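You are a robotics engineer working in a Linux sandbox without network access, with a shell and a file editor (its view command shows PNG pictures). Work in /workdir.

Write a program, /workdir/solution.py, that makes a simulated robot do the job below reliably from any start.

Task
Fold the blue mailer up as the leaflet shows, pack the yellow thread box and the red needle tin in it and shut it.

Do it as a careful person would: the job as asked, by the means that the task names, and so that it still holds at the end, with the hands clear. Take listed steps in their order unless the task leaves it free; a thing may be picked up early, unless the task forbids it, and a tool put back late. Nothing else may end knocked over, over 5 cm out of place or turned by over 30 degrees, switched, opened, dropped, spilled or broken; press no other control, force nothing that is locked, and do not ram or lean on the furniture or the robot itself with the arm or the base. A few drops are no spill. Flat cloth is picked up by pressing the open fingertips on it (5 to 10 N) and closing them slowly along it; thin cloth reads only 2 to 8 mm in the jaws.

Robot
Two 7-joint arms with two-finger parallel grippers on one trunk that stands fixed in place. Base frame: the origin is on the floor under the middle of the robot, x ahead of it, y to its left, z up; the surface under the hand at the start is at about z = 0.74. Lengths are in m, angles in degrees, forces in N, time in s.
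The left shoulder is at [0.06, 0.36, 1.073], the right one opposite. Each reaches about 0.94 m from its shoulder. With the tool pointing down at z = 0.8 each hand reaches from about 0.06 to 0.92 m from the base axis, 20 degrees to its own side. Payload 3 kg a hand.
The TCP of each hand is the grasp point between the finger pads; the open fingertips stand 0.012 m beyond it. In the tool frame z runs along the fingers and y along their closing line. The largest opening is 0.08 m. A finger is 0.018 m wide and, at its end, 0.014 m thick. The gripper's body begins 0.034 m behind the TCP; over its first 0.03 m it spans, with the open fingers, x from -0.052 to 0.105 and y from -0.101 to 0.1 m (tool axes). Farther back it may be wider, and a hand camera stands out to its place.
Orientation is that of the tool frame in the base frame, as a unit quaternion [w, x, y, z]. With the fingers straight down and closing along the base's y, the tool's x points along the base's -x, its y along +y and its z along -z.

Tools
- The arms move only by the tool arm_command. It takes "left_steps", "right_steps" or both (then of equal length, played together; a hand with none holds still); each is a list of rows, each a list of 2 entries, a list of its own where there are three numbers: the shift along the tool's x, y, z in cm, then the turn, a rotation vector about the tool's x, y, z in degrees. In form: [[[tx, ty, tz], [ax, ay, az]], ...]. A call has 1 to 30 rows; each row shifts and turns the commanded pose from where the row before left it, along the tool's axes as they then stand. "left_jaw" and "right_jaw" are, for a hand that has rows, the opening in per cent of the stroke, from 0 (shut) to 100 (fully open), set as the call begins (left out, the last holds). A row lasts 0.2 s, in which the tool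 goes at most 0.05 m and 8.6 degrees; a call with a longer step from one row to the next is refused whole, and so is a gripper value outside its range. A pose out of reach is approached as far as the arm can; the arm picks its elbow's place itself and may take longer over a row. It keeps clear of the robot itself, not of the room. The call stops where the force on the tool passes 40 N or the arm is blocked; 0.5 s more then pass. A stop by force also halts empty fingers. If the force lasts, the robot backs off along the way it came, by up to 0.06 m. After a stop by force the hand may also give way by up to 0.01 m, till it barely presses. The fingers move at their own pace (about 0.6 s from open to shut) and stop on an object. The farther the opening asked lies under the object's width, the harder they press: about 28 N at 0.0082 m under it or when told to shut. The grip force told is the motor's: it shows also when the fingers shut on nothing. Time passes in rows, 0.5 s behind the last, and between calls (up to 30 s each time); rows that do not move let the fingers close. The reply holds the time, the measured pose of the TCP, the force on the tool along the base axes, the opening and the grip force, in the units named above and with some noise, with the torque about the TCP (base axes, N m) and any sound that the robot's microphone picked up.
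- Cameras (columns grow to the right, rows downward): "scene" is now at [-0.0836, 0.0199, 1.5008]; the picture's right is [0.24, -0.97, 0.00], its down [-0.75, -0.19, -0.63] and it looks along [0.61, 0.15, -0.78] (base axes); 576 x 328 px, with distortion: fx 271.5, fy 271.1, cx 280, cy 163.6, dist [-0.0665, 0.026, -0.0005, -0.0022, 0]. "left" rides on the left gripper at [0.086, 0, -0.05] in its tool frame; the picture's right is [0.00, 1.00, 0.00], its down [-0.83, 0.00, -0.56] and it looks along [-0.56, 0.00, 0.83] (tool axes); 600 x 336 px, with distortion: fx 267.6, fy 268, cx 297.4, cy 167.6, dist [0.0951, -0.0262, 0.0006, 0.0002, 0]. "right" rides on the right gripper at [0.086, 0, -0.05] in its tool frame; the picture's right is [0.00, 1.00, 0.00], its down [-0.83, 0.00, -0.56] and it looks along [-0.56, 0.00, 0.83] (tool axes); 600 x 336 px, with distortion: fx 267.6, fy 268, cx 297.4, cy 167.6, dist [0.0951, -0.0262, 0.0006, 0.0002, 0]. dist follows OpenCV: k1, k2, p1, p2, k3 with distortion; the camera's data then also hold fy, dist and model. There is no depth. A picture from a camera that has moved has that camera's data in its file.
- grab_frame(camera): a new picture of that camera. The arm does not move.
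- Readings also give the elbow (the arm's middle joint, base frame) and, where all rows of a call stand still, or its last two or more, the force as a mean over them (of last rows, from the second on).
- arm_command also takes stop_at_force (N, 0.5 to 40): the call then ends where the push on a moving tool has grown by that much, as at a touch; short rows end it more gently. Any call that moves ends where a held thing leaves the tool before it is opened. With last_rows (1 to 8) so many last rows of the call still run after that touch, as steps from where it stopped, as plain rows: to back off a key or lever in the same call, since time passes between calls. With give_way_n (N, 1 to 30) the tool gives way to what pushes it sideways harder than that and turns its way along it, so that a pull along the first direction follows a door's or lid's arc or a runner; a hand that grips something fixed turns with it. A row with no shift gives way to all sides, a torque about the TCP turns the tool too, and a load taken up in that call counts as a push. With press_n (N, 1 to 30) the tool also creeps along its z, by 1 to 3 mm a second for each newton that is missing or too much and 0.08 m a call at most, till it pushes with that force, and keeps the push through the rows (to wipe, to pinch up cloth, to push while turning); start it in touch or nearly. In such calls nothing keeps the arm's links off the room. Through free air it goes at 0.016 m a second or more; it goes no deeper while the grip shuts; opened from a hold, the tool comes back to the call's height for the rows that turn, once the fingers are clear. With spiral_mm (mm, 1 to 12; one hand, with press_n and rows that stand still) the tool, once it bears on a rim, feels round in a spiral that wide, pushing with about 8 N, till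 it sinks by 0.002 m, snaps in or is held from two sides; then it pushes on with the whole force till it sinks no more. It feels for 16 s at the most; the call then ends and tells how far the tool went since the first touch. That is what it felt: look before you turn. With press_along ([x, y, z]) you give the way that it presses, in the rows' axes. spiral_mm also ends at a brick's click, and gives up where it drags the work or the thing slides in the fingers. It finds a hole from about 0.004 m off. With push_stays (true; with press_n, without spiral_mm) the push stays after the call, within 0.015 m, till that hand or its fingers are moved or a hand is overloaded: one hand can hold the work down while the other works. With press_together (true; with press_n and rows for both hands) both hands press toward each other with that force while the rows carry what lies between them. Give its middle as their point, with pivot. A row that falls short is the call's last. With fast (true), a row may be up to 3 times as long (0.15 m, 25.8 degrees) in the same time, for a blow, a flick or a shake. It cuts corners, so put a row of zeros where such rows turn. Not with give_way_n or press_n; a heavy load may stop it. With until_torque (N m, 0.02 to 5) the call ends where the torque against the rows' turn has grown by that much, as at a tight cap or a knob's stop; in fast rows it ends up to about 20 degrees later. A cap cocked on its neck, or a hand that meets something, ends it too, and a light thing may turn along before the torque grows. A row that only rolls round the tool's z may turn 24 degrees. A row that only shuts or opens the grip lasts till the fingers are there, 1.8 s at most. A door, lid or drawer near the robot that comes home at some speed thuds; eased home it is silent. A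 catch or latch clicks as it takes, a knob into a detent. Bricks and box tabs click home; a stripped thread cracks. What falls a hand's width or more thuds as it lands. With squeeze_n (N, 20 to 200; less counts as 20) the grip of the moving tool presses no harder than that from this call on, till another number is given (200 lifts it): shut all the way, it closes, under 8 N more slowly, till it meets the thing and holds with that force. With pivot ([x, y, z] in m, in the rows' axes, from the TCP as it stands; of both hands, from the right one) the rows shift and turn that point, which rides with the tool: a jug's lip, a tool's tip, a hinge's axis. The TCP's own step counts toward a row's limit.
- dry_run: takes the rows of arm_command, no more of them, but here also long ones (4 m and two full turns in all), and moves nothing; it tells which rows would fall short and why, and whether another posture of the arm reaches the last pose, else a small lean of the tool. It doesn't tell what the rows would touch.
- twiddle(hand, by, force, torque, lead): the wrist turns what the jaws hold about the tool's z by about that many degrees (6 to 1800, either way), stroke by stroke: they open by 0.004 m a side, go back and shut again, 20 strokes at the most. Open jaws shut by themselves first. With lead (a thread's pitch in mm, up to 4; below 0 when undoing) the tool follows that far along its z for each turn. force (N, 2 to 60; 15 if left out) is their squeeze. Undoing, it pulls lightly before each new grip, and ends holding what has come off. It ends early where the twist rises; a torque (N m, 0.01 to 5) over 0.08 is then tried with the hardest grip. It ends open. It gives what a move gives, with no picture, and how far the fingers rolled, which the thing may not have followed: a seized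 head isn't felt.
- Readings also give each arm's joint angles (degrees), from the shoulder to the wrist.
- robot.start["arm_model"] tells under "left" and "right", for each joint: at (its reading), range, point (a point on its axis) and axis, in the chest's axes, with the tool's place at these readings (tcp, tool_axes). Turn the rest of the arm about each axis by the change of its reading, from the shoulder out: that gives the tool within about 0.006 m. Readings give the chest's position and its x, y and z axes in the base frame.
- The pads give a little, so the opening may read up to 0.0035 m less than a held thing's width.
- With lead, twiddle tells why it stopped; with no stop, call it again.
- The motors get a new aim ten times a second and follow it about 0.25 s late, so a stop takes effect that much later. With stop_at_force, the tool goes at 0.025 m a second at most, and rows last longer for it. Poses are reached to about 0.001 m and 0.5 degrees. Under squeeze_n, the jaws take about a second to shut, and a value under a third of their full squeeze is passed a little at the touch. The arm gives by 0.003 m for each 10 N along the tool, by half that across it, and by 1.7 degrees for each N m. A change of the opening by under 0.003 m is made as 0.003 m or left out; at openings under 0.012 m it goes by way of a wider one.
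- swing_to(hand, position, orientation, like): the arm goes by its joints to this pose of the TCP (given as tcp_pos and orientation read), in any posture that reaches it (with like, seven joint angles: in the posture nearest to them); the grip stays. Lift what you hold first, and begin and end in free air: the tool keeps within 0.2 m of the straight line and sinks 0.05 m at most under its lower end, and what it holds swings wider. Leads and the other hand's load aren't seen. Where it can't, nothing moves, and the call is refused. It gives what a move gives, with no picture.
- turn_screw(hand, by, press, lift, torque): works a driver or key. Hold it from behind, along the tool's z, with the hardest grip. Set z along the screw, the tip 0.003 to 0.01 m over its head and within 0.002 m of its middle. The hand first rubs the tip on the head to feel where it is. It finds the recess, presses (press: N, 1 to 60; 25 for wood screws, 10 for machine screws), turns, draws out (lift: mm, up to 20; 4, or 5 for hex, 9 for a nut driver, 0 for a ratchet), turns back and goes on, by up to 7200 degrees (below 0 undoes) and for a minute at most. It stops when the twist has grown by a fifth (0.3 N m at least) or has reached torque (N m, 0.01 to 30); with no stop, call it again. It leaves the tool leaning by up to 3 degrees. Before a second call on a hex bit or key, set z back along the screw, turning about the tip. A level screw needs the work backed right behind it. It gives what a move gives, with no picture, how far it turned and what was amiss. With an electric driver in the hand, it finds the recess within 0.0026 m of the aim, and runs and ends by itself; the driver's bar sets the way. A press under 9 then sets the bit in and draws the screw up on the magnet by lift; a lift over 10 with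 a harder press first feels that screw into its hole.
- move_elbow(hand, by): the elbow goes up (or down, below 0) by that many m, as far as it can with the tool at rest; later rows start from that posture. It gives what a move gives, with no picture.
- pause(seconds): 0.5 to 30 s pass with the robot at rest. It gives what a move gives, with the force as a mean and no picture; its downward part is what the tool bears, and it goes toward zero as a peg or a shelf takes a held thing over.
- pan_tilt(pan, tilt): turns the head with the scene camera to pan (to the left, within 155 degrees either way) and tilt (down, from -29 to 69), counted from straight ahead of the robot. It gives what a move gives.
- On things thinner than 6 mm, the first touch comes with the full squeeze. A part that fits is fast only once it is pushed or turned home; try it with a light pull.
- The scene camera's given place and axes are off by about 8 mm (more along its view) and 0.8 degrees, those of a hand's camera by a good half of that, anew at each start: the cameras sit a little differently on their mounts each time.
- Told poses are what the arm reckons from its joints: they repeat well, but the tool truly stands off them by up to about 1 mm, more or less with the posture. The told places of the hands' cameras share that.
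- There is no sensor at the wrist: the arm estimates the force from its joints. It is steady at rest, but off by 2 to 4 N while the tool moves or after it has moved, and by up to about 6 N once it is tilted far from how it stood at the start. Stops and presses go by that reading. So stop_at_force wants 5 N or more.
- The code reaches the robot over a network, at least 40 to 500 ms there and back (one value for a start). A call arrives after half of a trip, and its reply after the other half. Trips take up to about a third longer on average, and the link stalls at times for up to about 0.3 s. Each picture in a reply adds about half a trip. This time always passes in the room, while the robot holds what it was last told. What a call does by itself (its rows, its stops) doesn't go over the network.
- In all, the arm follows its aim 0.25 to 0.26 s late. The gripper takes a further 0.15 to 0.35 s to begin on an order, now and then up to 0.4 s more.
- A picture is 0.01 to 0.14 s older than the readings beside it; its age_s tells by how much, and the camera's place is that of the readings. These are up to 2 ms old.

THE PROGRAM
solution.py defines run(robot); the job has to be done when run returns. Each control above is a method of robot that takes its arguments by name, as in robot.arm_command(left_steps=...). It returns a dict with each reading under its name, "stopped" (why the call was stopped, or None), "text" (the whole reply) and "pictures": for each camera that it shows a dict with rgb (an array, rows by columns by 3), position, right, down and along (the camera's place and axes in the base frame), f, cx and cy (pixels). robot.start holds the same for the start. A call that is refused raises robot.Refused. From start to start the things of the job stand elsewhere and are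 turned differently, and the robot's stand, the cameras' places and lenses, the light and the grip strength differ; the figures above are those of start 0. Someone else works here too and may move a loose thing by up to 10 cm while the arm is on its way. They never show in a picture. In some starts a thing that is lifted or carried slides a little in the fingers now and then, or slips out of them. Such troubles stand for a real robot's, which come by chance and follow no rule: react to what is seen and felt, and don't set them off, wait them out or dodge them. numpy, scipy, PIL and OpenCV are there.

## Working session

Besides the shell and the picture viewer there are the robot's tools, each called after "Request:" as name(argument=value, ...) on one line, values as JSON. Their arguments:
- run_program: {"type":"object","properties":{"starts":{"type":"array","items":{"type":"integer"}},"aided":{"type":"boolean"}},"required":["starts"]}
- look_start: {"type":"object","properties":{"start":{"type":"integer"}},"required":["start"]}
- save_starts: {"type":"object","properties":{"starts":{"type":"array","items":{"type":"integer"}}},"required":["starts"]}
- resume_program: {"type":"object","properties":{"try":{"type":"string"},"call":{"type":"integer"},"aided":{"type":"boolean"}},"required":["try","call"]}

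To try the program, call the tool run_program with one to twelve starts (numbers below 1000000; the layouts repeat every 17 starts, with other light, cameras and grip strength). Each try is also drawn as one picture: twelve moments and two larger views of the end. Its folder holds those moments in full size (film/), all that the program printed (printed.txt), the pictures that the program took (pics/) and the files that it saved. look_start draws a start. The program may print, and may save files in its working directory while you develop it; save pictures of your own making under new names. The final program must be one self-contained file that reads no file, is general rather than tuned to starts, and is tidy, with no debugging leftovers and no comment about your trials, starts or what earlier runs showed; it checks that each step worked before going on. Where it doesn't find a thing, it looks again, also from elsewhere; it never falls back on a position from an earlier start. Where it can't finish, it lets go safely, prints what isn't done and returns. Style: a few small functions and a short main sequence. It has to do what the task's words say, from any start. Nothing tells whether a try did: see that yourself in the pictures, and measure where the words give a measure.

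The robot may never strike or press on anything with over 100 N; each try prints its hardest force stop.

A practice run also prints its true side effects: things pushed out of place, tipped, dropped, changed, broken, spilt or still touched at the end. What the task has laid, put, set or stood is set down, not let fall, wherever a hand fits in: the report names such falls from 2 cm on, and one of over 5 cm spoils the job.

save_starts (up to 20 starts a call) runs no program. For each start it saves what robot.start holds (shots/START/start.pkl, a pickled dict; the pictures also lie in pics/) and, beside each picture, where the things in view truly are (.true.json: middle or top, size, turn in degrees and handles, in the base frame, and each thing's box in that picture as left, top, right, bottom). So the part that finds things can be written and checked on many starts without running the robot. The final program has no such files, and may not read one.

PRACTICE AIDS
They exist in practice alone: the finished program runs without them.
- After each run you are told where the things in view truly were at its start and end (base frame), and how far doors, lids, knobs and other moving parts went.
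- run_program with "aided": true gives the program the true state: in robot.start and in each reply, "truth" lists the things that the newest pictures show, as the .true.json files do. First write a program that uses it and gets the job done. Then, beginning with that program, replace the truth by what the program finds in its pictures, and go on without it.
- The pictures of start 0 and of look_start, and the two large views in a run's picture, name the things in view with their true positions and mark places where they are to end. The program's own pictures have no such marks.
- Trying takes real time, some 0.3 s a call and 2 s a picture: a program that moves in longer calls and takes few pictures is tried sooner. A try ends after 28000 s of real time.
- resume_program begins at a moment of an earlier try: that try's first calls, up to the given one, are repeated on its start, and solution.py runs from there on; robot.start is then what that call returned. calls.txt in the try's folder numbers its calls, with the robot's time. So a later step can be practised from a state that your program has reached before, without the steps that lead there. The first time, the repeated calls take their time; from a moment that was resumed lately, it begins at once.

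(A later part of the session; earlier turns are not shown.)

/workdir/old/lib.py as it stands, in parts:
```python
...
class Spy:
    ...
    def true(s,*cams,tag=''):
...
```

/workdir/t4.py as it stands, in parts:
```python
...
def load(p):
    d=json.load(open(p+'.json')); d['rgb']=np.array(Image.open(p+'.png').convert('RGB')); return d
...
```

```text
truly, parts that move: blue mailer left outer wall turns from 90 (shut) to 0 (open) degrees: 0 at the start, -2.8 to 90.4 on the way, 89.6 at the end; blue mailer left back ear turns from 90 (shut) to 0 (open) degrees: 0 at the start, -0.4 to 155.1 on the way, 89.5 at the end; blue mailer right inner wall turns from 90 (shut) to 0 (open) degrees: 0 at the start, 0 to 108.2 on the way, 91.3 at the end; blue mailer back wall turns from 90 (shut) to 0 (open) degrees: -0 at the start, -0 to 138 on the way, 90.7 at the end; blue mailer left wall top turns from 90 (shut) to 0 (open) degrees: 0 at the start, 0 to 97.8 on the way, 88.4 at the end; blue mailer left front ear turns from 90 (shut) to 0 (open) degrees: -0 at the start, -20.7 to 151.3 on the way, 89.5 at the end; blue mailer left inner wall turns from 90 (shut) to 0 (open) degrees: 0 at the start, 0 to 112.4 on the way, 91 at the end; blue mailer front wall turns from 90 (shut) to 0 (open) degrees: 0 at the start, -19.5 to 145.3 on the way, 89.6 at the end
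pack: stopped in row 22 (left hand): the held thing left the tool; the commanded pose is now the measured one.
The mailer is folded, packed and shut.

start 203: the program ran to its end; ended at 700 s after 322 calls; force stops 0; side effects: none; picture: runs/082_start203/film.png
truly, at the start (base frame, m): blue mailer middle [0.606, -0.151, 0.741], turned 73.0 degrees; yellow thread box middle [0.571, 0.314, 0.754], turned -7.0 degrees; blue mailer inside top [0.602, -0.15, 0.743], turned 73.0 degrees; red needle tin middle [0.565, 0.225, 0.753], turned 0.0 degrees; blue mailer front wall middle [0.695, -0.178, 0.741], turned to 0.0 degrees (shut 90.0, open 0.0); posting tray middle [0.568, 0.27, 0.746], turned -4.0 degrees; blue mailer left front ear middle [0.659, -0.295, 0.741], turned to -0.0 degrees (shut 90.0, open 0.0); blue mailer left outer wall middle [0.569, -0.276, 0.741], turned to 0.0 degrees (shut 90.0, open 0.0); blue mailer left wall top middle [0.559, -0.309, 0.741], turned to 0.0 degrees (shut 90.0, open 0.0); mailer leaflet middle [0.321, 0.228, 0.873], turned 91.0 degrees; blue mailer back wall middle [0.517, -0.125, 0.741], turned to 0.0 degrees (shut 90.0, open 0.0); blue mailer left back ear middle [0.483, -0.242, 0.741], turned to 0.0 degrees (shut 90.0, open 0.0); blue mailer left inner wall middle [0.549, -0.342, 0.741], turned to 0.0 degrees (shut 90.0, open 0.0); blue mailer right front ear middle [0.729, -0.06, 0.741], turned to -0.0 degrees (shut 90.0, open 0.0); blue mailer right outer wall middle [0.643, -0.027, 0.741], turned to 0.0 degrees (shut 90.0, open 0.0); blue mailer right wall top middle [0.653, 0.007, 0.741], turned to 0.0 degrees (shut 90.0, open 0.0)
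truly, at the end (base frame, m): blue mailer right wall top middle [0.697, -0.111, 0.805], turned to 88.8 degrees (shut 90.0, open 0.0); blue mailer right front ear middle [0.697, -0.145, 0.772], turned to 89.5 degrees (shut 90.0, open 0.0); blue mailer right lid wing middle [0.689, -0.11, 0.779], turned to 89.1 degrees (shut 90.0, open 0.0); blue mailer right outer wall middle [0.701, -0.111, 0.773], turned to 89.6 degrees (shut 90.0, open 0.0); blue mailer right inner wall middle [0.693, -0.111, 0.774], turned to 90.6 degrees (shut 90.0, open 0.0); blue mailer lid middle [0.602, -0.11, 0.802], turned to 91.2 degrees (shut 90.0, open 0.0); blue mailer front wall middle [0.602, -0.172, 0.773], turned to 89.4 degrees (shut 90.0, open 0.0); blue mailer tuck flap middle [0.602, -0.169, 0.772], turned to 88.4 degrees (shut 90.0, open 0.0); blue mailer back wall middle [0.602, -0.049, 0.773], turned to 91.0 degrees (shut 90.0, open 0.0); blue mailer left wall top middle [0.507, -0.11, 0.805], turned to 81.3 degrees (shut 90.0, open 0.0); blue mailer left inner wall middle [0.511, -0.11, 0.775], turned to 98.0 degrees (shut 90.0, open 0.0); blue mailer left outer wall middle [0.504, -0.11, 0.773], turned to 89.6 degrees (shut 90.0, open 0.0); posting tray middle [0.568, 0.27, 0.746], turned -4.0 degrees; mailer leaflet middle [0.321, 0.228, 0.873], turned 91.0 degrees
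truly, parts that move: blue mailer front wall turns from 90 (shut) to 0 (open) degrees: 0 at the start, -19.2 to 145 on the way, 89.4 at the end; blue mailer left front ear turns from 90 (shut) to 0 (open) degrees: -0 at the start, -19.9 to 150.2 on the way, 89.5 at the end; blue mailer left outer wall turns from 90 (shut) to 0 (open) degrees: 0 at the start, -2.8 to 90.4 on the way, 89.6 at the end; blue mailer left wall top turns from 90 (shut) to 0 (open) degrees: 0 at the start, 0 to 96.6 on the way, 81.3 at the end; blue mailer back wall turns from 90 (shut) to 0 (open) degrees: 0 at the start, 0 to 138 on the way, 91 at the end; blue mailer left back ear turns from 90 (shut) to 0 (open) degrees: 0 at the start, -0.4 to 151 on the way, 89.6 at the end; blue mailer left inner wall turns from 90 (shut) to 0 (open) degrees: 0 at the start, 0 to 112 on the way, 98 at the end; blue mailer right front ear turns from 90 (shut) to 0 (open) degrees: -0 at the start, -19.9 to 145.7 on the way, 89.5 at the end
The mailer is folded, packed and shut.

start 204: the program ran to its end; ended at 643 s after 321 calls; force stops 0; side effects: none; picture: runs/082_start204/film.png
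truly, at the start (base frame, m): blue mailer middle [0.584, -0.115, 0.741], turned 123.0 degrees; yellow thread box middle [0.546, 0.38, 0.754], turned 68.0 degrees; blue mailer inside top [0.581, -0.117, 0.743], turned 123.0 degrees; red needle tin middle [0.631, 0.351, 0.753], turned 75.0 degrees; mailer leaflet middle [0.344, 0.28, 0.873], turned 90.0 degrees; posting tray middle [0.588, 0.366, 0.746], turned 71.0 degrees; blue mailer right inner wall middle [0.474, 0.051, 0.741], turned to 0.0 degrees (shut 90.0, open 0.0); blue mailer back wall middle [0.506, -0.166, 0.741], turned to -0.0 degrees (shut 90.0, open 0.0); blue mailer right front ear middle [0.593, 0.038, 0.741], turned to -0.0 degrees (shut 90.0, open 0.0); blue mailer right outer wall middle [0.512, -0.006, 0.741], turned to 0.0 degrees (shut 90.0, open 0.0); blue mailer right wall top middle [0.493, 0.023, 0.741], turned to 0.0 degrees (shut 90.0, open 0.0); blue mailer right back ear middle [0.44, -0.063, 0.741], turned to 0.0 degrees (shut 90.0, open 0.0); blue mailer front wall middle [0.662, -0.064, 0.741], turned to 0.0 degrees (shut 90.0, open 0.0); blue mailer lid middle [0.43, -0.217, 0.741], turned to -0.0 degrees (shut 90.0, open 0.0); blue mailer left outer wall middle [0.656, -0.223, 0.741], turned to 0.0 degrees (shut 90.0, open 0.0); blue mailer left back ear middle [0.575, -0.268, 0.741], turned to 0.0 degrees (shut 90.0, open 0.0)
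truly, at the end (base frame, m): blue mailer right wall top middle [0.717, -0.116, 0.805], turned to 88.8 degrees (shut 90.0, open 0.0); blue mailer right front ear middle [0.716, -0.15, 0.772], turned to 89.5 degrees (shut 90.0, open 0.0); blue mailer right lid wing middle [0.709, -0.115, 0.779], turned to 90.3 degrees (shut 90.0, open 0.0); blue mailer right inner wall middle [0.713, -0.115, 0.774], turned to 90.6 degrees (shut 90.0, open 0.0); blue mailer right outer wall middle [0.72, -0.116, 0.773], turned to 89.6 degrees (shut 90.0, open 0.0); blue mailer lid middle [0.622, -0.113, 0.802], turned to 91.3 degrees (shut 90.0, open 0.0); blue mailer front wall middle [0.62, -0.175, 0.773], turned to 89.4 degrees (shut 90.0, open 0.0); blue mailer tuck flap middle [0.62, -0.172, 0.772], turned to 88.3 degrees (shut 90.0, open 0.0); blue mailer back wall middle [0.623, -0.052, 0.773], turned to 91.0 degrees (shut 90.0, open 0.0); blue mailer left wall top middle [0.527, -0.111, 0.805], turned to 84.6 degrees (shut 90.0, open 0.0); blue mailer left inner wall middle [0.53, -0.111, 0.774], turned to 94.7 degrees (shut 90.0, open 0.0); blue mailer left outer wall middle [0.523, -0.111, 0.773], turned to 89.6 degrees (shut 90.0, open 0.0); posting tray middle [0.588, 0.366, 0.746], turned 71.0 degrees; mailer leaflet middle [0.344, 0.28, 0.873], turned 90.0 degrees
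truly, parts that move: blue mailer right inner wall turns from 90 (shut) to 0 (open) degrees: 0 at the start, 0 to 106.2 on the way, 90.6 at the end; blue mailer back wall turns from 90 (shut) to 0 (open) degrees: -0 at the start, -0 to 138 on the way, 91 at the end; blue mailer right front ear turns from 90 (shut) to 0 (open) degrees: -0 at the start, -19.9 to 145.6 on the way, 89.5 at the end; blue mailer right outer wall turns from 90 (shut) to 0 (open) degrees: 0 at the start, 0 to 90.4 on the way, 89.6 at the end; blue mailer right wall top turns from 90 (shut) to 0 (open) degrees: 0 at the start, -0.1 to 99.7 on the way, 88.8 at the end; blue mailer right back ear turns from 90 (shut) to 0 (open) degrees: 0 at the start, -1.5 to 146.7 on the way, 89.5 at the end; blue mailer front wall turns from 90 (shut) to 0 (open) degrees: 0 at the start, -19.1 to 145 on the way, 89.4 at the end; blue mailer lid turns from 90 (shut) to 0 (open) degrees: -0 at the start, -3.2 to 91.3 on the way, 91.3 at the end
The mailer is folded, packed and shut.

start 205: the program ran to its end; ended at 683 s after 335 calls; force stops 0; side effects: none; picture: runs/082_start205/film.png
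truly, at the start (base frame, m): blue mailer middle [0.684, -0.203, 0.741], turned 72.0 degrees; yellow thread box middle [0.634, 0.242, 0.754], turned -104.0 degrees; blue mailer inside top [0.68, -0.202, 0.743], turned 72.0 degrees; red needle tin middle [0.546, 0.259, 0.753], turned -97.0 degrees; blue mailer left back ear middle [0.559, -0.291, 0.741], turned to 0.0 degrees (shut 90.0, open 0.0); blue mailer left lid wing middle [0.474, -0.251, 0.741], turned to 0.0 degrees (shut 90.0, open 0.0); blue mailer back wall middle [0.595, -0.174, 0.741], turned to -0.0 degrees (shut 90.0, open 0.0); blue mailer left outer wall middle [0.644, -0.326, 0.741], turned to 0.0 degrees (shut 90.0, open 0.0); blue mailer left wall top middle [0.633, -0.36, 0.741], turned to 0.0 degrees (shut 90.0, open 0.0); blue mailer lid middle [0.508, -0.146, 0.741], turned to -0.0 degrees (shut 90.0, open 0.0); blue mailer left inner wall middle [0.623, -0.392, 0.741], turned to 0.0 degrees (shut 90.0, open 0.0); blue mailer left front ear middle [0.734, -0.347, 0.741], turned to -0.0 degrees (shut 90.0, open 0.0); blue mailer tuck flap middle [0.425, -0.119, 0.741], turned to -0.0 degrees (shut 90.0, open 0.0); posting tray middle [0.59, 0.25, 0.746], turned -101.0 degrees; blue mailer front wall middle [0.772, -0.231, 0.741], turned to 0.0 degrees (shut 90.0, open 0.0); blue mailer right back ear middle [0.634, -0.058, 0.741], turned to 0.0 degrees (shut 90.0, open 0.0)
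truly, at the end (base frame, m): blue mailer right wall top middle [0.7, -0.119, 0.805], turned to 89.0 degrees (shut 90.0, open 0.0); blue mailer right lid wing middle [0.692, -0.119, 0.779], turned to 89.1 degrees (shut 90.0, open 0.0); blue mailer right outer wall middle [0.703, -0.12, 0.773], turned to 89.6 degrees (shut 90.0, open 0.0); blue mailer right inner wall middle [0.696, -0.119, 0.774], turned to 90.4 degrees (shut 90.0, open 0.0); blue mailer lid middle [0.605, -0.116, 0.802], turned to 91.4 degrees (shut 90.0, open 0.0); blue mailer front wall middle [0.603, -0.178, 0.773], turned to 89.3 degrees (shut 90.0, open 0.0); blue mailer tuck flap middle [0.603, -0.175, 0.772], turned to 88.2 degrees (shut 90.0, open 0.0); blue mailer back wall middle [0.607, -0.055, 0.773], turned to 90.8 degrees (shut 90.0, open 0.0); blue mailer left wall top middle [0.51, -0.113, 0.805], turned to 88.5 degrees (shut 90.0, open 0.0); blue mailer left inner wall middle [0.513, -0.113, 0.774], turned to 90.9 degrees (shut 90.0, open 0.0); blue mailer left outer wall middle [0.506, -0.113, 0.773], turned to 89.6 degrees (shut 90.0, open 0.0); posting tray middle [0.59, 0.25, 0.746], turned -101.0 degrees; mailer leaflet middle [0.33, 0.18, 0.873], turned 91.0 degrees
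truly, parts that move: blue mailer left back ear turns from 90 (shut) to 0 (open) degrees: 0 at the start, -0.3 to 154.8 on the way, 89.5 at the end; blue mailer left lid wing turns from 90 (shut) to 0 (open) degrees: 0 at the start, -0.1 to 156 on the way, 89.1 at the end; blue mailer back wall turns from 90 (shut) to 0 (open) degrees: -0 at the start, -0 to 137.6 on the way, 90.8 at the end; blue mailer left outer wall turns from 90 (shut) to 0 (open) degrees: 0 at the start, -2.6 to 90.4 on the way, 89.6 at the end; blue mailer left wall top turns from 90 (shut) to 0 (open) degrees: 0 at the start, 0 to 98.1 on the way, 88.5 at the end; blue mailer lid turns from 90 (shut) to 0 (open) degrees: -0 at the start, -3.8 to 91.4 on the way, 91.4 at the end; blue mailer left inner wall turns from 90 (shut) to 0 (open) degrees: 0 at the start, 0 to 110.6 on the way, 90.9 at the end; blue mailer left front ear turns from 90 (shut) to 0 (open) degrees: -0 at the start, -22.9 to 146.9 on the way, 89.5 at the end
The mailer is folded, packed and shut.

start 206: the program ran to its end; ended at 681 s after 334 calls; force stops 0; side effects: none; picture: runs/082_start206/film.png
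truly, at the start (base frame, m): blue mailer middle [0.65, -0.157, 0.741], turned 117.0 degrees; yellow thread box middle [0.63, 0.291, 0.754], turned -67.0 degrees; blue mailer inside top [0.646, -0.159, 0.743], turned 117.0 degrees; red needle tin middle [0.548, 0.252, 0.753], turned -60.0 degrees; blue mailer lid middle [0.486, -0.242, 0.741], turned to -0.0 degrees (shut 90.0, open 0.0); blue mailer right lid wing middle [0.434, -0.144, 0.741], turned to 0.0 degrees (shut 90.0, open 0.0); blue mailer back wall middle [0.567, -0.2, 0.741], turned to -0.0 degrees (shut 90.0, open 0.0); mailer leaflet middle [0.339, 0.238, 0.873], turned 92.0 degrees; blue mailer right back ear middle [0.512, -0.091, 0.741], turned to 0.0 degrees (shut 90.0, open 0.0); blue mailer tuck flap middle [0.408, -0.282, 0.741], turned to -0.0 degrees (shut 90.0, open 0.0); posting tray middle [0.589, 0.271, 0.746], turned -64.0 degrees; blue mailer left lid wing middle [0.536, -0.34, 0.741], turned to 0.0 degrees (shut 90.0, open 0.0); blue mailer right outer wall middle [0.59, -0.042, 0.741], turned to 0.0 degrees (shut 90.0, open 0.0); blue mailer left back ear middle [0.625, -0.308, 0.741], turned to 0.0 degrees (shut 90.0, open 0.0); blue mailer right wall top middle [0.574, -0.011, 0.741], turned to 0.0 degrees (shut 90.0, open 0.0); blue mailer right inner wall middle [0.558, 0.02, 0.741], turned to 0.0 degrees (shut 90.0, open 0.0)
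truly, at the end (base frame, m): blue mailer right wall top middle [0.713, -0.114, 0.805], turned to 90.0 degrees (shut 90.0, open 0.0); blue mailer right lid wing middle [0.704, -0.113, 0.779], turned to 90.1 degrees (shut 90.0, open 0.0); blue mailer right outer wall middle [0.716, -0.114, 0.773], turned to 89.6 degrees (shut 90.0, open 0.0); blue mailer right inner wall middle [0.709, -0.114, 0.774], turned to 89.4 degrees (shut 90.0, open 0.0); blue mailer lid middle [0.617, -0.111, 0.802], turned to 91.5 degrees (shut 90.0, open 0.0); blue mailer front wall middle [0.616, -0.173, 0.773], turned to 89.4 degrees (shut 90.0, open 0.0); blue mailer tuck flap middle [0.616, -0.17, 0.772], turned to 88.1 degrees (shut 90.0, open 0.0); blue mailer back wall middle [0.619, -0.05, 0.773], turned to 90.7 degrees (shut 90.0, open 0.0); blue mailer left wall top middle [0.522, -0.109, 0.805], turned to 89.0 degrees (shut 90.0, open 0.0); blue mailer left inner wall middle [0.526, -0.109, 0.774], turned to 90.3 degrees (shut 90.0, open 0.0); blue mailer left outer wall middle [0.519, -0.109, 0.773], turned to 89.6 degrees (shut 90.0, open 0.0); posting tray middle [0.589, 0.271, 0.746], turned -64.0 degrees; mailer leaflet middle [0.339, 0.238, 0.873], turned 92.0 degrees
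truly, parts that move: blue mailer lid turns from 90 (shut) to 0 (open) degrees: -0 at the start, -3.5 to 91.5 on the way, 91.5 at the end; blue mailer right lid wing turns from 90 (shut) to 0 (open) degrees: 0 at the start, 0 to 158.3 on the way, 90.1 at the end; blue mailer back wall turns from 90 (shut) to 0 (open) degrees: -0 at the start, -0 to 138.1 on the way, 90.7 at the end; blue mailer right back ear turns from 90 (shut) to 0 (open) degrees: 0 at the start, -1.1 to 133.9 on the way, 89.6 at the end; blue mailer tuck flap turns from 90 (shut) to 0 (open) degrees: -0 at the start, -0 to 124 on the way, 88.1 at the end; blue mailer left lid wing turns from 90 (shut) to 0 (open) degrees: 0 at the start, 0 to 157.7 on the way, 89.1 at the end; blue mailer right outer wall turns from 90 (shut) to 0 (open) degrees: 0 at the start, -0.1 to 90.4 on the way, 89.6 at the end; blue mailer left back ear turns from 90 (shut) to 0 (open) degrees: 0 at the start, -0.4 to 149.1 on the way, 89.5 at the end
The mailer is folded, packed and shut.

start 207: the program ran to its end; ended at 678 s after 322 calls; force stops 0; side effects: none; picture: runs/082_start207/film.png
truly, at the start (base frame, m): blue mailer middle [0.666, -0.219, 0.741], turned 86.0 degrees; yellow thread box middle [0.617, 0.304, 0.754], turned 0.0 degrees; blue mailer inside top [0.662, -0.219, 0.743], turned 86.0 degrees; red needle tin middle [0.621, 0.214, 0.753], turned 7.0 degrees; mailer leaflet middle [0.383, 0.193, 0.873], turned 90.0 degrees; blue mailer back wall middle [0.573, -0.212, 0.741], turned to -0.0 degrees (shut 90.0, open 0.0); posting tray middle [0.619, 0.259, 0.746], turned 3.0 degrees; blue mailer left back ear middle [0.566, -0.335, 0.741], turned to 0.0 degrees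 (shut 90.0, open 0.0); blue mailer left outer wall middle [0.657, -0.349, 0.741], turned to 0.0 degrees (shut 90.0, open 0.0); blue mailer lid middle [0.482, -0.206, 0.741], turned to -0.0 degrees (shut 90.0, open 0.0); blue mailer right back ear middle [0.583, -0.09, 0.741], turned to 0.0 degrees (shut 90.0, open 0.0); blue mailer front wall middle [0.759, -0.225, 0.741], turned to 0.0 degrees (shut 90.0, open 0.0); blue mailer right outer wall middle [0.675, -0.089, 0.741], turned to 0.0 degrees (shut 90.0, open 0.0); blue mailer left wall top middle [0.655, -0.383, 0.741], turned to 0.0 degrees (shut 90.0, open 0.0); blue mailer left lid wing middle [0.473, -0.316, 0.741], turned to 0.0 degrees (shut 90.0, open 0.0); blue mailer left front ear middle [0.749, -0.347, 0.741], turned to -0.0 degrees (shut 90.0, open 0.0)
truly, at the end (base frame, m): blue mailer right wall top middle [0.756, -0.119, 0.805], turned to 89.0 degrees (shut 90.0, open 0.0); blue mailer right lid wing middle [0.748, -0.118, 0.779], turned to 89.7 degrees (shut 90.0, open 0.0); blue mailer right outer wall middle [0.76, -0.12, 0.773], turned to 89.6 degrees (shut 90.0, open 0.0); blue mailer right inner wall middle [0.752, -0.119, 0.774], turned to 90.3 degrees (shut 90.0, open 0.0); blue mailer lid middle [0.661, -0.115, 0.802], turned to 91.4 degrees (shut 90.0, open 0.0); blue mailer front wall middle [0.659, -0.178, 0.773], turned to 89.4 degrees (shut 90.0, open 0.0); blue mailer tuck flap middle [0.659, -0.174, 0.772], turned to 88.1 degrees (shut 90.0, open 0.0); blue mailer back wall middle [0.663, -0.055, 0.773], turned to 90.8 degrees (shut 90.0, open 0.0); blue mailer left wall top middle [0.566, -0.112, 0.805], turned to 87.7 degrees (shut 90.0, open 0.0); blue mailer left inner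 wall middle [0.57, -0.112, 0.774], turned to 91.6 degrees (shut 90.0, open 0.0); blue mailer left outer wall middle [0.563, -0.112, 0.773], turned to 89.6 degrees (shut 90.0, open 0.0); posting tray middle [0.619, 0.259, 0.746], turned 3.0 degrees; mailer leaflet middle [0.383, 0.193, 0.873], turned 90.0 degrees
truly, parts that move: blue mailer back wall turns from 90 (shut) to 0 (open) degrees: -0 at the start, -0 to 137.8 on the way, 90.8 at the end; blue mailer left back ear turns from 90 (shut) to 0 (open) degrees: 0 at the start, -0.3 to 156.6 on the way, 89.5 at the end; blue mailer left outer wall turns from 90 (shut) to 0 (open) degrees: 0 at the start, -2.7 to 90.4 on the way, 89.6 at the end; blue mailer lid turns from 90 (shut) to 0 (open) degrees: -0 at the start, -3.7 to 91.5 on the way, 91.4 at the end; blue mailer right back ear turns from 90 (shut) to 0 (open) degrees: 0 at the start, 0 to 149 on the way, 89.5 at the end; blue mailer front wall turns from 90 (shut) to 0 (open) degrees: 0 at the start, -18.9 to 144.8 on the way, 89.4 at the end; blue mailer right outer wall turns from 90 (shut) to 0 (open) degrees: 0 at the start, -1.7 to 90.4 on the way, 89.6 at the end; blue mailer left wall top turns from 90 (shut) to 0 (open) degrees: 0 at the start, 0 to 97.9 on the way, 87.7 at the end
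The mailer is folded, packed and shut.

start 208: the program ran to its end; ended at 664 s after 323 calls; force stops 0; side effects: none; picture: runs/082_start208/film.png
truly, at the start (base frame, m): blue mailer middle [0.637, -0.314, 0.741], turned 69.0 degrees; yellow thread box middle [0.665, 0.167, 0.754], turned -112.0 degrees; blue mailer inside top [0.633, -0.313, 0.743], turned 69.0 degrees; red needle tin middle [0.579, 0.197, 0.753], turned -105.0 degrees; mailer leaflet middle [0.372, 0.085, 0.873], turned 90.0 degrees; blue mailer back wall middle [0.55, -0.28, 0.741], turned to -0.0 degrees (shut 90.0, open 0.0); blue mailer left outer wall middle [0.589, -0.435, 0.741], turned to 0.0 degrees (shut 90.0, open 0.0); blue mailer left back ear middle [0.507, -0.394, 0.741], turned to 0.0 degrees (shut 90.0, open 0.0); blue mailer front wall middle [0.723, -0.348, 0.741], turned to 0.0 degrees (shut 90.0, open 0.0); blue mailer left wall top middle [0.577, -0.468, 0.741], turned to 0.0 degrees (shut 90.0, open 0.0); blue mailer left front ear middle [0.678, -0.462, 0.741], turned to -0.0 degrees (shut 90.0, open 0.0); blue mailer right outer wall middle [0.685, -0.193, 0.741], turned to 0.0 degrees (shut 90.0, open 0.0); blue mailer lid middle [0.465, -0.247, 0.741], turned to -0.0 degrees (shut 90.0, open 0.0); blue mailer right back ear middle [0.597, -0.167, 0.741], turned to 0.0 degrees (shut 90.0, open 0.0); blue mailer left inner wall middle [0.564, -0.499, 0.741], turned to 0.0 degrees (shut 90.0, open 0.0); blue mailer left lid wing middle [0.424, -0.349, 0.741], turned to 0.0 degrees (shut 90.0, open 0.0)
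truly, at the end (base frame, m): blue mailer right wall top middle [0.746, -0.17, 0.805], turned to 89.2 degrees (shut 90.0, open 0.0); blue mailer right lid wing middle [0.738, -0.17, 0.779], turned to 89.1 degrees (shut 90.0, open 0.0); blue mailer right outer wall middle [0.749, -0.171, 0.773], turned to 89.6 degrees (shut 90.0, open 0.0); blue mailer right inner wall middle [0.742, -0.17, 0.774], turned to 90.2 degrees (shut 90.0, open 0.0); blue mailer lid middle [0.65, -0.169, 0.802], turned to 91.2 degrees (shut 90.0, open 0.0); blue mailer front wall middle [0.65, -0.231, 0.773], turned to 89.4 degrees (shut 90.0, open 0.0); blue mailer tuck flap middle [0.65, -0.228, 0.772], turned to 88.4 degrees (shut 90.0, open 0.0); blue mailer back wall middle [0.651, -0.108, 0.773], turned to 91.0 degrees (shut 90.0, open 0.0); blue mailer left wall top middle [0.555, -0.168, 0.805], turned to 87.3 degrees (shut 90.0, open 0.0); blue mailer left lid wing middle [0.564, -0.168, 0.779], turned to 90.2 degrees (shut 90.0, open 0.0); blue mailer left inner wall middle [0.559, -0.168, 0.774], turned to 92.1 degrees (shut 90.0, open 0.0); blue mailer left outer wall middle [0.552, -0.168, 0.773], turned to 89.6 degrees (shut 90.0, open 0.0); posting tray middle [0.622, 0.182, 0.746], turned -109.0 degrees; mailer leaflet middle [0.372, 0.085, 0.873], turned 90.0 degrees
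truly, parts that move: blue mailer back wall turns from 90 (shut) to 0 (open) degrees: -0 at the start, -0 to 137.8 on the way, 91 at the end; blue mailer left outer wall turns from 90 (shut) to 0 (open) degrees: 0 at the start, -2.8 to 90.4 on the way, 89.6 at the end; blue mailer left back ear turns from 90 (shut) to 0 (open) degrees: 0 at the start, -0.3 to 152 on the way, 89.5 at the end; blue mailer front wall turns from 90 (shut) to 0 (open) degrees: 0 at the start, -18.8 to 145.4 on the way, 89.4 at the end; blue mailer left wall top turns from 90 (shut) to 0 (open) degrees: 0 at the start, 0 to 97.3 on the way, 87.3 at the end; blue mailer left front ear turns from 90 (shut) to 0 (open) degrees: -0 at the start, -21 to 149.4 on the way, 89.5 at the end; blue mailer right outer wall turns from 90 (shut) to 0 (open) degrees: 0 at the start, -1.7 to 90.4 on the way, 89.6 at the end; blue mailer lid turns from 90 (shut) to 0 (open) degrees: -0 at the start, -3.5 to 91.2 on the way, 91.2 at the end
The mailer is folded, packed and shut.

start 209: the program ran to its end; ended at 600 s after 317 calls; force stops 0; side effects: none; picture: runs/082_start209/film.png
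truly, at the start (base frame, m): blue mailer middle [0.69, -0.123, 0.741], turned 72.0 degrees; yellow thread box middle [0.657, 0.392, 0.754], turned -53.0 degrees; blue mailer inside top [0.686, -0.121, 0.743], turned 72.0 degrees; red needle tin middle [0.588, 0.334, 0.753], turned -46.0 degrees; mailer leaflet middle [0.373, 0.285, 0.873], turned 92.0 degrees; blue mailer left back ear middle [0.565, -0.211, 0.741], turned to 0.0 degrees (shut 90.0, open 0.0); blue mailer back wall middle [0.602, -0.094, 0.741], turned to -0.0 degrees (shut 90.0, open 0.0); blue mailer left lid wing middle [0.48, -0.171, 0.741], turned to 0.0 degrees (shut 90.0, open 0.0); blue mailer lid middle [0.515, -0.066, 0.741], turned to -0.0 degrees (shut 90.0, open 0.0); blue mailer left outer wall middle [0.65, -0.246, 0.741], turned to 0.0 degrees (shut 90.0, open 0.0); blue mailer left wall top middle [0.639, -0.28, 0.741], turned to 0.0 degrees (shut 90.0, open 0.0); blue mailer left inner wall middle [0.629, -0.312, 0.741], turned to 0.0 degrees (shut 90.0, open 0.0); blue mailer tuck flap middle [0.431, -0.039, 0.741], turned to -0.0 degrees (shut 90.0, open 0.0); blue mailer left front ear middle [0.74, -0.267, 0.741], turned to -0.0 degrees (shut 90.0, open 0.0); blue mailer right back ear middle [0.641, 0.022, 0.741], turned to 0.0 degrees (shut 90.0, open 0.0); blue mailer right lid wing middle [0.548, 0.039, 0.741], turned to 0.0 degrees (shut 90.0, open 0.0)
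truly, at the end (base frame, m): blue mailer middle [0.661, -0.09, 0.741], turned -90.0 degrees; yellow thread box middle [0.651, 0.366, 0.754], turned -43.0 degrees; blue mailer inside top [0.665, -0.09, 0.743], turned -90.0 degrees; red needle tin middle [0.587, 0.333, 0.753], turned -46.0 degrees; blue mailer tuck flap middle [0.703, -0.09, 0.949], turned to 22.1 degrees (shut 90.0, open 0.0); blue mailer right lid wing middle [0.717, -0.201, 0.865], turned to 0.5 degrees (shut 90.0, open 0.0); posting tray middle [0.623, 0.363, 0.746], turned -50.0 degrees; blue mailer lid middle [0.718, -0.09, 0.864], turned to 1.9 degrees (shut 90.0, open 0.0); blue mailer right wall top middle [0.66, -0.185, 0.805], turned to 88.8 degrees (shut 90.0, open 0.0); blue mailer right outer wall middle [0.66, -0.188, 0.773], turned to 89.6 degrees (shut 90.0, open 0.0); blue mailer right inner wall middle [0.66, -0.181, 0.774], turned to 90.6 degrees (shut 90.0, open 0.0); blue mailer front wall middle [0.599, -0.089, 0.773], turned to 89.8 degrees (shut 90.0, open 0.0); mailer leaflet middle [0.373, 0.285, 0.873], turned 92.0 degrees; blue mailer left lid wing middle [0.719, 0.02, 0.865], turned to -0.1 degrees (shut 90.0, open 0.0); blue mailer back wall middle [0.722, -0.09, 0.773], turned to 91.0 degrees (shut 90.0, open 0.0); blue mailer left wall top middle [0.662, 0.005, 0.805], turned to 80.4 degrees (shut 90.0, open 0.0)
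truly, parts that move: blue mailer left back ear turns from 90 (shut) to 0 (open) degrees: 0 at the start, -0.3 to 156 on the way, 89.6 at the end; blue mailer back wall turns from 90 (shut) to 0 (open) degrees: -0 at the start, -0 to 137.5 on the way, 91 at the end; blue mailer left lid wing turns from 90 (shut) to 0 (open) degrees: 0 at the start, -0.1 to 0.1 on the way, -0.1 at the end; blue mailer lid turns from 90 (shut) to 0 (open) degrees: -0 at the start, -5.3 to 14.8 on the way, 1.9 at the end; blue mailer left outer wall turns from 90 (shut) to 0 (open) degrees: 0 at the start, -2.3 to 90.4 on the way, 89.6 at the end; blue mailer left wall top turns from 90 (shut) to 0 (open) degrees: 0 at the start, 0 to 91.7 on the way, 80.4 at the end; blue mailer left inner wall turns from 90 (shut) to 0 (open) degrees: 0 at the start, 0 to 110.6 on the way, 98.8 at the end; blue mailer tuck flap turns from 90 (shut) to 0 (open) degrees: -0 at the start, -0 to 50 on the way, 22.1 at the end
pack: stopped in row 5 (left hand): the held thing left the tool; the commanded pose is now the measured one.
pack: the hand does not get down to the thread box.
pack: the hand does not get down to the thread box.
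pack: the hand does not get down to the thread box.
Not done: packing the thread box, packing the needle tin, folding in the first wing, folding in the second wing, turning the box, creasing the tuck, shutting the lid

start 210: the program ran to its end; ended at 725 s after 335 calls; force stops 0; side effects: none; picture: runs/082_start210/film.png
truly, at the start (base frame, m): blue mailer middle [0.63, -0.211, 0.741], turned 91.0 degrees; yellow thread box middle [0.549, 0.314, 0.754], turned 0.0 degrees; blue mailer inside top [0.626, -0.211, 0.743], turned 91.0 degrees; red needle tin middle [0.554, 0.225, 0.753], turned 7.0 degrees; mailer leaflet middle [0.322, 0.185, 0.873], turned 90.0 degrees; posting tray middle [0.552, 0.269, 0.746], turned 3.0 degrees; blue mailer left back ear middle [0.54, -0.334, 0.741], turned to 0.0 degrees (shut 90.0, open 0.0); blue mailer back wall middle [0.537, -0.212, 0.741], turned to -0.0 degrees (shut 90.0, open 0.0); blue mailer left outer wall middle [0.632, -0.34, 0.741], turned to 0.0 degrees (shut 90.0, open 0.0); blue mailer left lid wing middle [0.446, -0.324, 0.741], turned to 0.0 degrees (shut 90.0, open 0.0); blue mailer lid middle [0.446, -0.213, 0.741], turned to -0.0 degrees (shut 90.0, open 0.0); blue mailer left wall top middle [0.633, -0.375, 0.741], turned to 0.0 degrees (shut 90.0, open 0.0); blue mailer left inner wall middle [0.633, -0.41, 0.741], turned to 0.0 degrees (shut 90.0, open 0.0); blue mailer left front ear middle [0.724, -0.331, 0.741], turned to -0.0 degrees (shut 90.0, open 0.0); blue mailer right back ear middle [0.537, -0.09, 0.741], turned to 0.0 degrees (shut 90.0, open 0.0); blue mailer front wall middle [0.723, -0.209, 0.741], turned to 0.0 degrees (shut 90.0, open 0.0)
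truly, at the end (base frame, m): blue mailer right wall top middle [0.7, -0.109, 0.805], turned to 88.0 degrees (shut 90.0, open 0.0); blue mailer right front ear middle [0.699, -0.143, 0.772], turned to 89.5 degrees (shut 90.0, open 0.0); blue mailer right lid wing middle [0.692, -0.108, 0.779], turned to 89.8 degrees (shut 90.0, open 0.0); blue mailer right inner wall middle [0.696, -0.109, 0.774], turned to 91.4 degrees (shut 90.0, open 0.0); blue mailer right outer wall middle [0.703, -0.109, 0.773], turned to 89.6 degrees (shut 90.0, open 0.0); blue mailer lid middle [0.604, -0.107, 0.802], turned to 91.5 degrees (shut 90.0, open 0.0); blue mailer front wall middle [0.604, -0.17, 0.773], turned to 89.4 degrees (shut 90.0, open 0.0); blue mailer tuck flap middle [0.604, -0.167, 0.772], turned to 88.1 degrees (shut 90.0, open 0.0); blue mailer back wall middle [0.605, -0.047, 0.773], turned to 90.7 degrees (shut 90.0, open 0.0); blue mailer left wall top middle [0.509, -0.108, 0.805], turned to 88.5 degrees (shut 90.0, open 0.0); blue mailer left inner wall middle [0.513, -0.108, 0.774], turned to 90.9 degrees (shut 90.0, open 0.0); blue mailer left outer wall middle [0.506, -0.107, 0.773], turned to 89.6 degrees (shut 90.0, open 0.0); posting tray middle [0.552, 0.269, 0.746], turned 3.0 degrees; mailer leaflet middle [0.322, 0.185, 0.873], turned 90.0 degrees
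truly, parts that move: blue mailer left back ear turns from 90 (shut) to 0 (open) degrees: 0 at the start, -0.3 to 152.9 on the way, 89.5 at the end; blue mailer back wall turns from 90 (shut) to 0 (open) degrees: -0 at the start, -0 to 137.9 on the way, 90.7 at the end; blue mailer left outer wall turns from 90 (shut) to 0 (open) degrees: 0 at the start, -2.9 to 90.4 on the way, 89.6 at the end; blue mailer left lid wing turns from 90 (shut) to 0 (open) degrees: 0 at the start, -0.2 to 156.2 on the way, 89.1 at the end; blue mailer lid turns from 90 (shut) to 0 (open) degrees: -0 at the start, -3 to 91.5 on the way, 91.5 at the end; blue mailer left wall top turns from 90 (shut) to 0 (open) degrees: 0 at the start, 0 to 97 on the way, 88.5 at the end; blue mailer left inner wall turns from 90 (shut) to 0 (open) degrees: 0 at the start, 0 to 111.8 on the way, 90.9 at the end; blue mailer left front ear turns from 90 (shut) to 0 (open) degrees: -0 at the start, -20.5 to 149.7 on the way, 89.5 at the end
The mailer is folded, packed and shut.

start 211: the program ran to its end; ended at 530 s after 281 calls; force stops 0; side effects: none; picture: runs/082_start211/film.png
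truly, at the start (base frame, m): blue mailer middle [0.628, -0.319, 0.741], turned 103.0 degrees; yellow thread box middle [0.629, 0.098, 0.754], turned -96.0 degrees; blue mailer inside top [0.624, -0.32, 0.743], turned 103.0 degrees; red needle tin middle [0.539, 0.103, 0.753], turned -89.0 degrees; blue mailer back wall middle [0.537, -0.341, 0.741], turned to -0.0 degrees (shut 90.0, open 0.0); blue mailer lid middle [0.449, -0.362, 0.741], turned to -0.0 degrees (shut 90.0, open 0.0); blue mailer left back ear middle [0.567, -0.459, 0.741], turned to 0.0 degrees (shut 90.0, open 0.0); blue mailer left lid wing middle [0.473, -0.47, 0.741], turned to 0.0 degrees (shut 90.0, open 0.0); blue mailer right back ear middle [0.511, -0.221, 0.741], turned to 0.0 degrees (shut 90.0, open 0.0); blue mailer right lid wing middle [0.422, -0.255, 0.741], turned to 0.0 degrees (shut 90.0, open 0.0); blue mailer tuck flap middle [0.363, -0.382, 0.741], turned to -0.0 degrees (shut 90.0, open 0.0); posting tray middle [0.584, 0.101, 0.746], turned -93.0 degrees; blue mailer left outer wall middle [0.658, -0.446, 0.741], turned to 0.0 degrees (shut 90.0, open 0.0); blue mailer right outer wall middle [0.598, -0.193, 0.741], turned to 0.0 degrees (shut 90.0, open 0.0); blue mailer left wall top middle [0.666, -0.48, 0.741], turned to 0.0 degrees (shut 90.0, open 0.0); blue mailer front wall middle [0.718, -0.298, 0.741], turned to 0.0 degrees (shut 90.0, open 0.0)
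truly, at the end (base frame, m): blue mailer middle [0.631, -0.15, 0.741], turned -90.0 degrees; yellow thread box middle [0.597, 0.087, 0.754], turned -96.0 degrees; blue mailer inside top [0.635, -0.15, 0.743], turned -90.0 degrees; red needle tin middle [0.539, 0.103, 0.753], turned -89.0 degrees; blue mailer left lid wing middle [0.693, -0.04, 0.865], turned to -0.1 degrees (shut 90.0, open 0.0); blue mailer left wall top middle [0.63, -0.055, 0.805], turned to 88.5 degrees (shut 90.0, open 0.0); blue mailer tuck flap middle [0.695, -0.15, 0.952], turned to 0.0 degrees (shut 90.0, open 0.0); blue mailer right lid wing middle [0.694, -0.26, 0.865], turned to 0.2 degrees (shut 90.0, open 0.0); posting tray middle [0.584, 0.101, 0.746], turned -93.0 degrees; blue mailer left outer wall middle [0.63, -0.052, 0.773], turned to 89.6 degrees (shut 90.0, open 0.0); blue mailer left front ear middle [0.596, -0.055, 0.772], turned to 89.5 degrees (shut 90.0, open 0.0); blue mailer left inner wall middle [0.63, -0.059, 0.774], turned to 90.9 degrees (shut 90.0, open 0.0); blue mailer left back ear middle [0.665, -0.055, 0.772], turned to 89.5 degrees (shut 90.0, open 0.0); blue mailer lid middle [0.694, -0.15, 0.864], turned to -0.1 degrees (shut 90.0, open 0.0); blue mailer right wall top middle [0.631, -0.245, 0.805], turned to 88.9 degrees (shut 90.0, open 0.0); mailer leaflet middle [0.322, 0.085, 0.873], turned 90.0 degrees
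truly, parts that move: blue mailer back wall turns from 90 (shut) to 0 (open) degrees: -0 at the start, -0 to 137.8 on the way, 89.3 at the end; blue mailer lid turns from 90 (shut) to 0 (open) degrees: -0 at the start, -0.8 to 3.1 on the way, -0.1 at the end; blue mailer left back ear turns from 90 (shut) to 0 (open) degrees: 0 at the start, -0.3 to 149.2 on the way, 89.5 at the end; blue mailer left lid wing turns from 90 (shut) to 0 (open) degrees: 0 at the start, -0.1 to 0.2 on the way, -0.1 at the end; blue mailer right back ear turns from 90 (shut) to 0 (open) degrees: 0 at the start, 0 to 144 on the way, 89.5 at the end; blue mailer right lid wing turns from 90 (shut) to 0 (open) degrees: 0 at the start, 0 to 0.2 on the way, 0.2 at the end; blue mailer tuck flap turns from 90 (shut) to 0 (open) degrees: -0 at the start, -0 to -0 on the way, 0 at the end; blue mailer left outer wall turns from 90 (shut) to 0 (open) degrees: 0 at the start, -2.7 to 90.4 on the way, 89.6 at the end
pack: the hand does not get down to the thread box.
pack: the hand does not get down to the thread box.
pack: the hand does not get down to the thread box.
pack: the hand does not get down to the thread box.
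Not done: packing the thread box, packing the needle tin, folding in the first wing, folding in the second wing, turning the box, creasing the tuck, shutting the lid
```

```bash
cd /workdir
ls runs/082_start202; ls runs/082_start202/film runs/082_start202/pics | head -40; sed -n 205,260p runs/082_start202/calls.txt | cut -c1-200
```

```text
calls.txt
film
film.png
pics
printed.txt
solution.py
runs/082_start202/film:
00_0s.png
01_27s.png
02_63s.png
03_112s.png
04_164s.png
05_223s.png
06_318s.png
07_401s.png
08_480s.png
09_550s.png
10_586s.png
11_651s.png

runs/082_start202/pics:
000_left.json
000_left.png
000_right.json
000_right.png
000_scene.json
000_scene.png
001_scene.json
001_scene.png
005_scene.json
005_scene.png
006_left.json
006_left.png
007_right.json
007_right.png
010_scene.json
010_scene.png
011_left.json
011_left.png
012_right.json
012_right.png
015_left.json
015_left.png
017_left.json
017_left.png
019_scene.json
205 413.3 s arm_command
206 416.5 s arm_command
207 422.2 s arm_command
208 422.2 s grab_frame
209 422.3 s grab_frame
210 422.5 s grab_frame
211 422.9 s grab_frame
212 423.8 s arm_command
213 426.9 s arm_command
214 428.1 s arm_command
215 429.8 s arm_command
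216 431.7 s arm_command
217 432.9 s arm_command
218 434.3 s arm_command
219 434.3 s grab_frame
220 436.4 s arm_command
221 439.9 s arm_command
222 440.0 s grab_frame
223 441.6 s arm_command
224 441.6 s grab_frame
225 443.0 s arm_command
226 448.2 s arm_command
227 451.5 s arm_command
228 456.9 s arm_command
229 458.9 s arm_command
230 460.5 s arm_command
231 461.8 s arm_command
232 464.0 s arm_command
233 465.6 s arm_command
234 466.3 s arm_command
235 467.2 s move_elbow
236 469.9 s arm_command
237 470.6 s arm_command
238 471.5 s move_elbow
239 471.6 s grab_frame
240 471.9 s grab_frame
241 472.0 s grab_frame
242 477.8 s arm_command
243 477.8 s grab_frame
244 480.1 s arm_command
245 480.1 s grab_frame
246 480.2 s grab_frame
247 480.3 s grab_frame
248 483.4 s arm_command
249 485.6 s arm_command
250 488.4 s arm_command
251 489.3 s arm_command
252 494.1 s arm_command
253 498.6 s arm_command
254 501.2 s arm_command
255 501.3 s grab_frame
256 501.4 s grab_frame
257 501.5 s grab_frame
258 504.3 s arm_command
259 506.8 s arm_command
260 511.4 s arm_command
```

View /workdir/runs/082_start209/film.png

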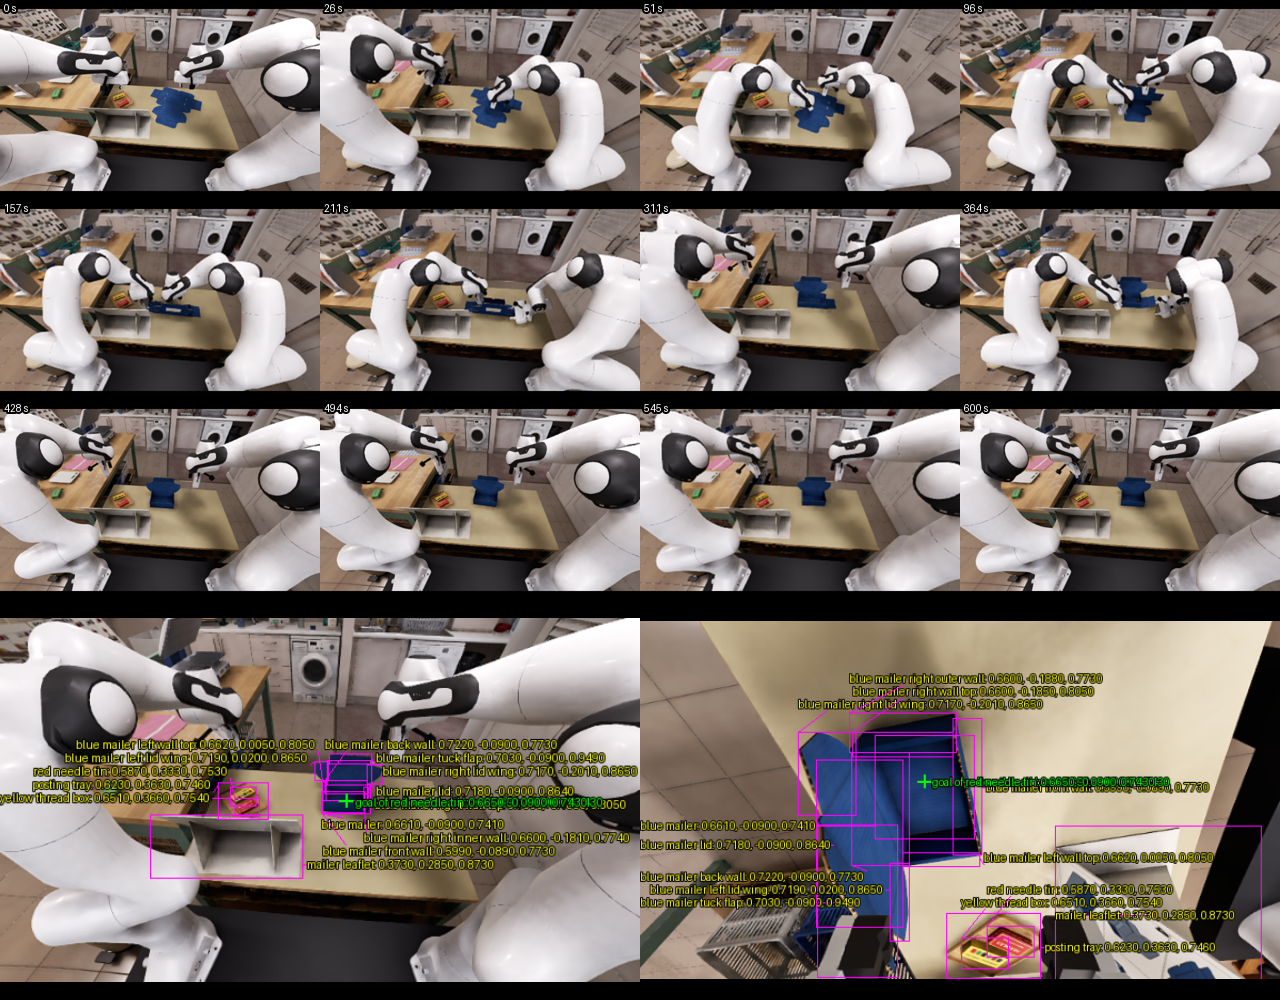

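```bash
cd /workdir && python - <<'E'
import json,glob
from PIL import Image, ImageDraw
T=json.load(open('shots/0/pics/000_left.true.json')) if glob.glob('shots/0/pics/000_left.true.json') else None
for t in (T if isinstance(T,list) else T.get('things',[])):
    if 'mailer ' not in t['name']: print(t)
def sheet(d,names,out):
    W=Image.new('RGB',(1200,336*((len(names)+1)//2)))
    for i,n in enumerate(names):
        im=Image.open(f'{d}/pics/{n}.png').convert('RGB'); ImageDraw.Draw(im).text((4,4),n,fill='white'); W.paste(im,(600*(i%2),336*(i//2)))
    W.save(out)
import os
print([f[:-4] for f in sorted(os.listdir('runs/082_start209/pics')) if f.endswith('png')][-45:])
sheet('runs/082_start202',['224_left','243_left'],'a.png')
E
sed -n 205,320p runs/082_start209/calls.txt | awk '{printf "%s:%s:%s ", $1,$2,substr($4,1,4)}'
```

```text
{'name': 'blue mailer', 'centre': [0.584, -0.115, 0.741], 'size': [0.196, 0.123, 0.003], 'yaw': 123.0, 'tilt': 0, 'foot_top_z': [0.74, 0.743], 'box': [-23, 122, 47, 220]}
{'name': 'yellow thread box', 'centre': [0.546, 0.38, 0.754], 'size': [0.1, 0.046, 0.02], 'yaw': 68.0, 'tilt': 0, 'foot_top_z': [0.744, 0.764], 'box': [298, 115, 390, 179]}
{'name': 'red needle tin', 'centre': [0.631, 0.351, 0.753], 'size': [0.09, 0.052, 0.018], 'yaw': 75.0, 'tilt': 0, 'foot_top_z': [0.744, 0.762], 'box': [281, 177, 352, 222]}
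{'name': 'posting tray', 'centre': [0.588, 0.366, 0.746], 'size': [0.15, 0.2, 0.013], 'yaw': 71.0, 'tilt': 0, 'foot_top_z': [0.74, 0.753], 'box': [257, 86, 417, 236]}
['183_right', '185_scene', '186_left', '187_right', '192_scene', '193_left', '194_right', '213_scene', '214_left', '215_right', '243_scene', '244_left', '245_right', '247_left', '249_left', '265_scene', '266_left', '267_right', '269_left', '271_left', '273_left', '287_scene', '288_left', '289_right', '292_scene', '293_left', '294_right', '301_scene', '302_left', '303_right', '305_left', '307_left', '309_left', '323_scene', '324_left', '325_right', '328_scene', '329_left', '330_right', '337_scene', '338_left', '339_right', '341_left', '343_left', '345_left']
205:420.4:arm_ 206:422.0:arm_ 207:424.2:arm_ 208:425.2:arm_ 209:428.0:arm_ 210:428.1:grab 211:428.3:grab 212:428.5:grab 213:431.4:arm_ 214:431.5:grab 215:433.6:arm_ 216:433.7:grab 217:435.1:arm_ 218:440.3:arm_ 219:443.3:arm_ 220:444.9:arm_ 221:447.1:arm_ 222:448.7:arm_ 223:450.5:arm_ 224:452.5:arm_ 225:453.9:arm_ 226:454.8:arm_ 227:455.7:move 228:457.5:arm_ 229:458.3:arm_ 230:459.2:move 231:459.3:grab 232:459.5:grab 233:459.7:grab 234:465.7:arm_ 235:465.8:grab 236:469.7:arm_ 237:469.8:grab 238:472.3:arm_ 239:472.4:grab 240:473.8:arm_ 241:478.9:arm_ 242:481.1:arm_ 243:482.7:arm_ 244:484.5:arm_ 245:486.5:arm_ 246:488.1:arm_ 247:488.9:arm_ 248:489.9:move 249:491.5:arm_ 250:492.6:arm_ 251:493.5:move 252:493.6:grab 253:493.8:grab 254:494.0:grab 255:499.5:arm_ 256:503.5:arm_ 257:503.6:grab 258:503.8:grab 259:504.0:grab 260:507.0:arm_ 261:509.4:arm_ 262:510.8:arm_ 263:513.0:arm_ 264:514.6:arm_ 265:517.4:arm_ 266:517.5:grab 267:517.7:grab 268:517.9:grab 269:521.6:arm_ 270:521.7:grab 271:525.6:arm_ 272:525.7:grab 273:528.2:arm_ 274:528.3:grab 275:529.7:arm_ 276:534.9:arm_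 277:536.9:arm_ 278:538.3:arm_ 279:540.1:arm_ 280:542.3:arm_ 281:543.8:arm_ 282:544.6:arm_ 283:545.5:move 284:547.1:arm_ 285:547.9:arm_ 286:548.9:move 287:549.0:grab 288:549.1:grab 289:549.3:grab 290:554.4:arm_ 291:558.2:arm_ 292:558.3:grab 293:558.5:grab 294:558.6:grab 295:561.6:arm_ 296:564.1:arm_ 297:566.3:arm_ 298:568.5:arm_ 299:569.9:arm_ 300:572.7:arm_ 301:572.8:grab 302:573.0:grab 303:573.2:grab 304:576.9:arm_ 305:577.0:grab 306:580.9:arm_ 307:581.0:grab 308:583.5:arm_ 309:583.6:grab 310:585.0:arm_ 311:590.3:arm_ 312:592.5:arm_ 313:593.9:arm_ 314:595.7:arm_ 315:597.8:arm_ 316:599.2:arm_ 317:600.0:arm_ Traceback (most recent call last):
  File "<stdin>", line 13, in <module>
  File "<stdin>", line 9, in sheet
    fp = builtins.open(filename, "rb")
FileNotFoundError: [Errno 2] No such file or directory: 'runs/082_start202/pics/224_left.png'
```

View /workdir/a.png

```text
The path /workdir/a.png does not exist. Please provide a valid path.
```

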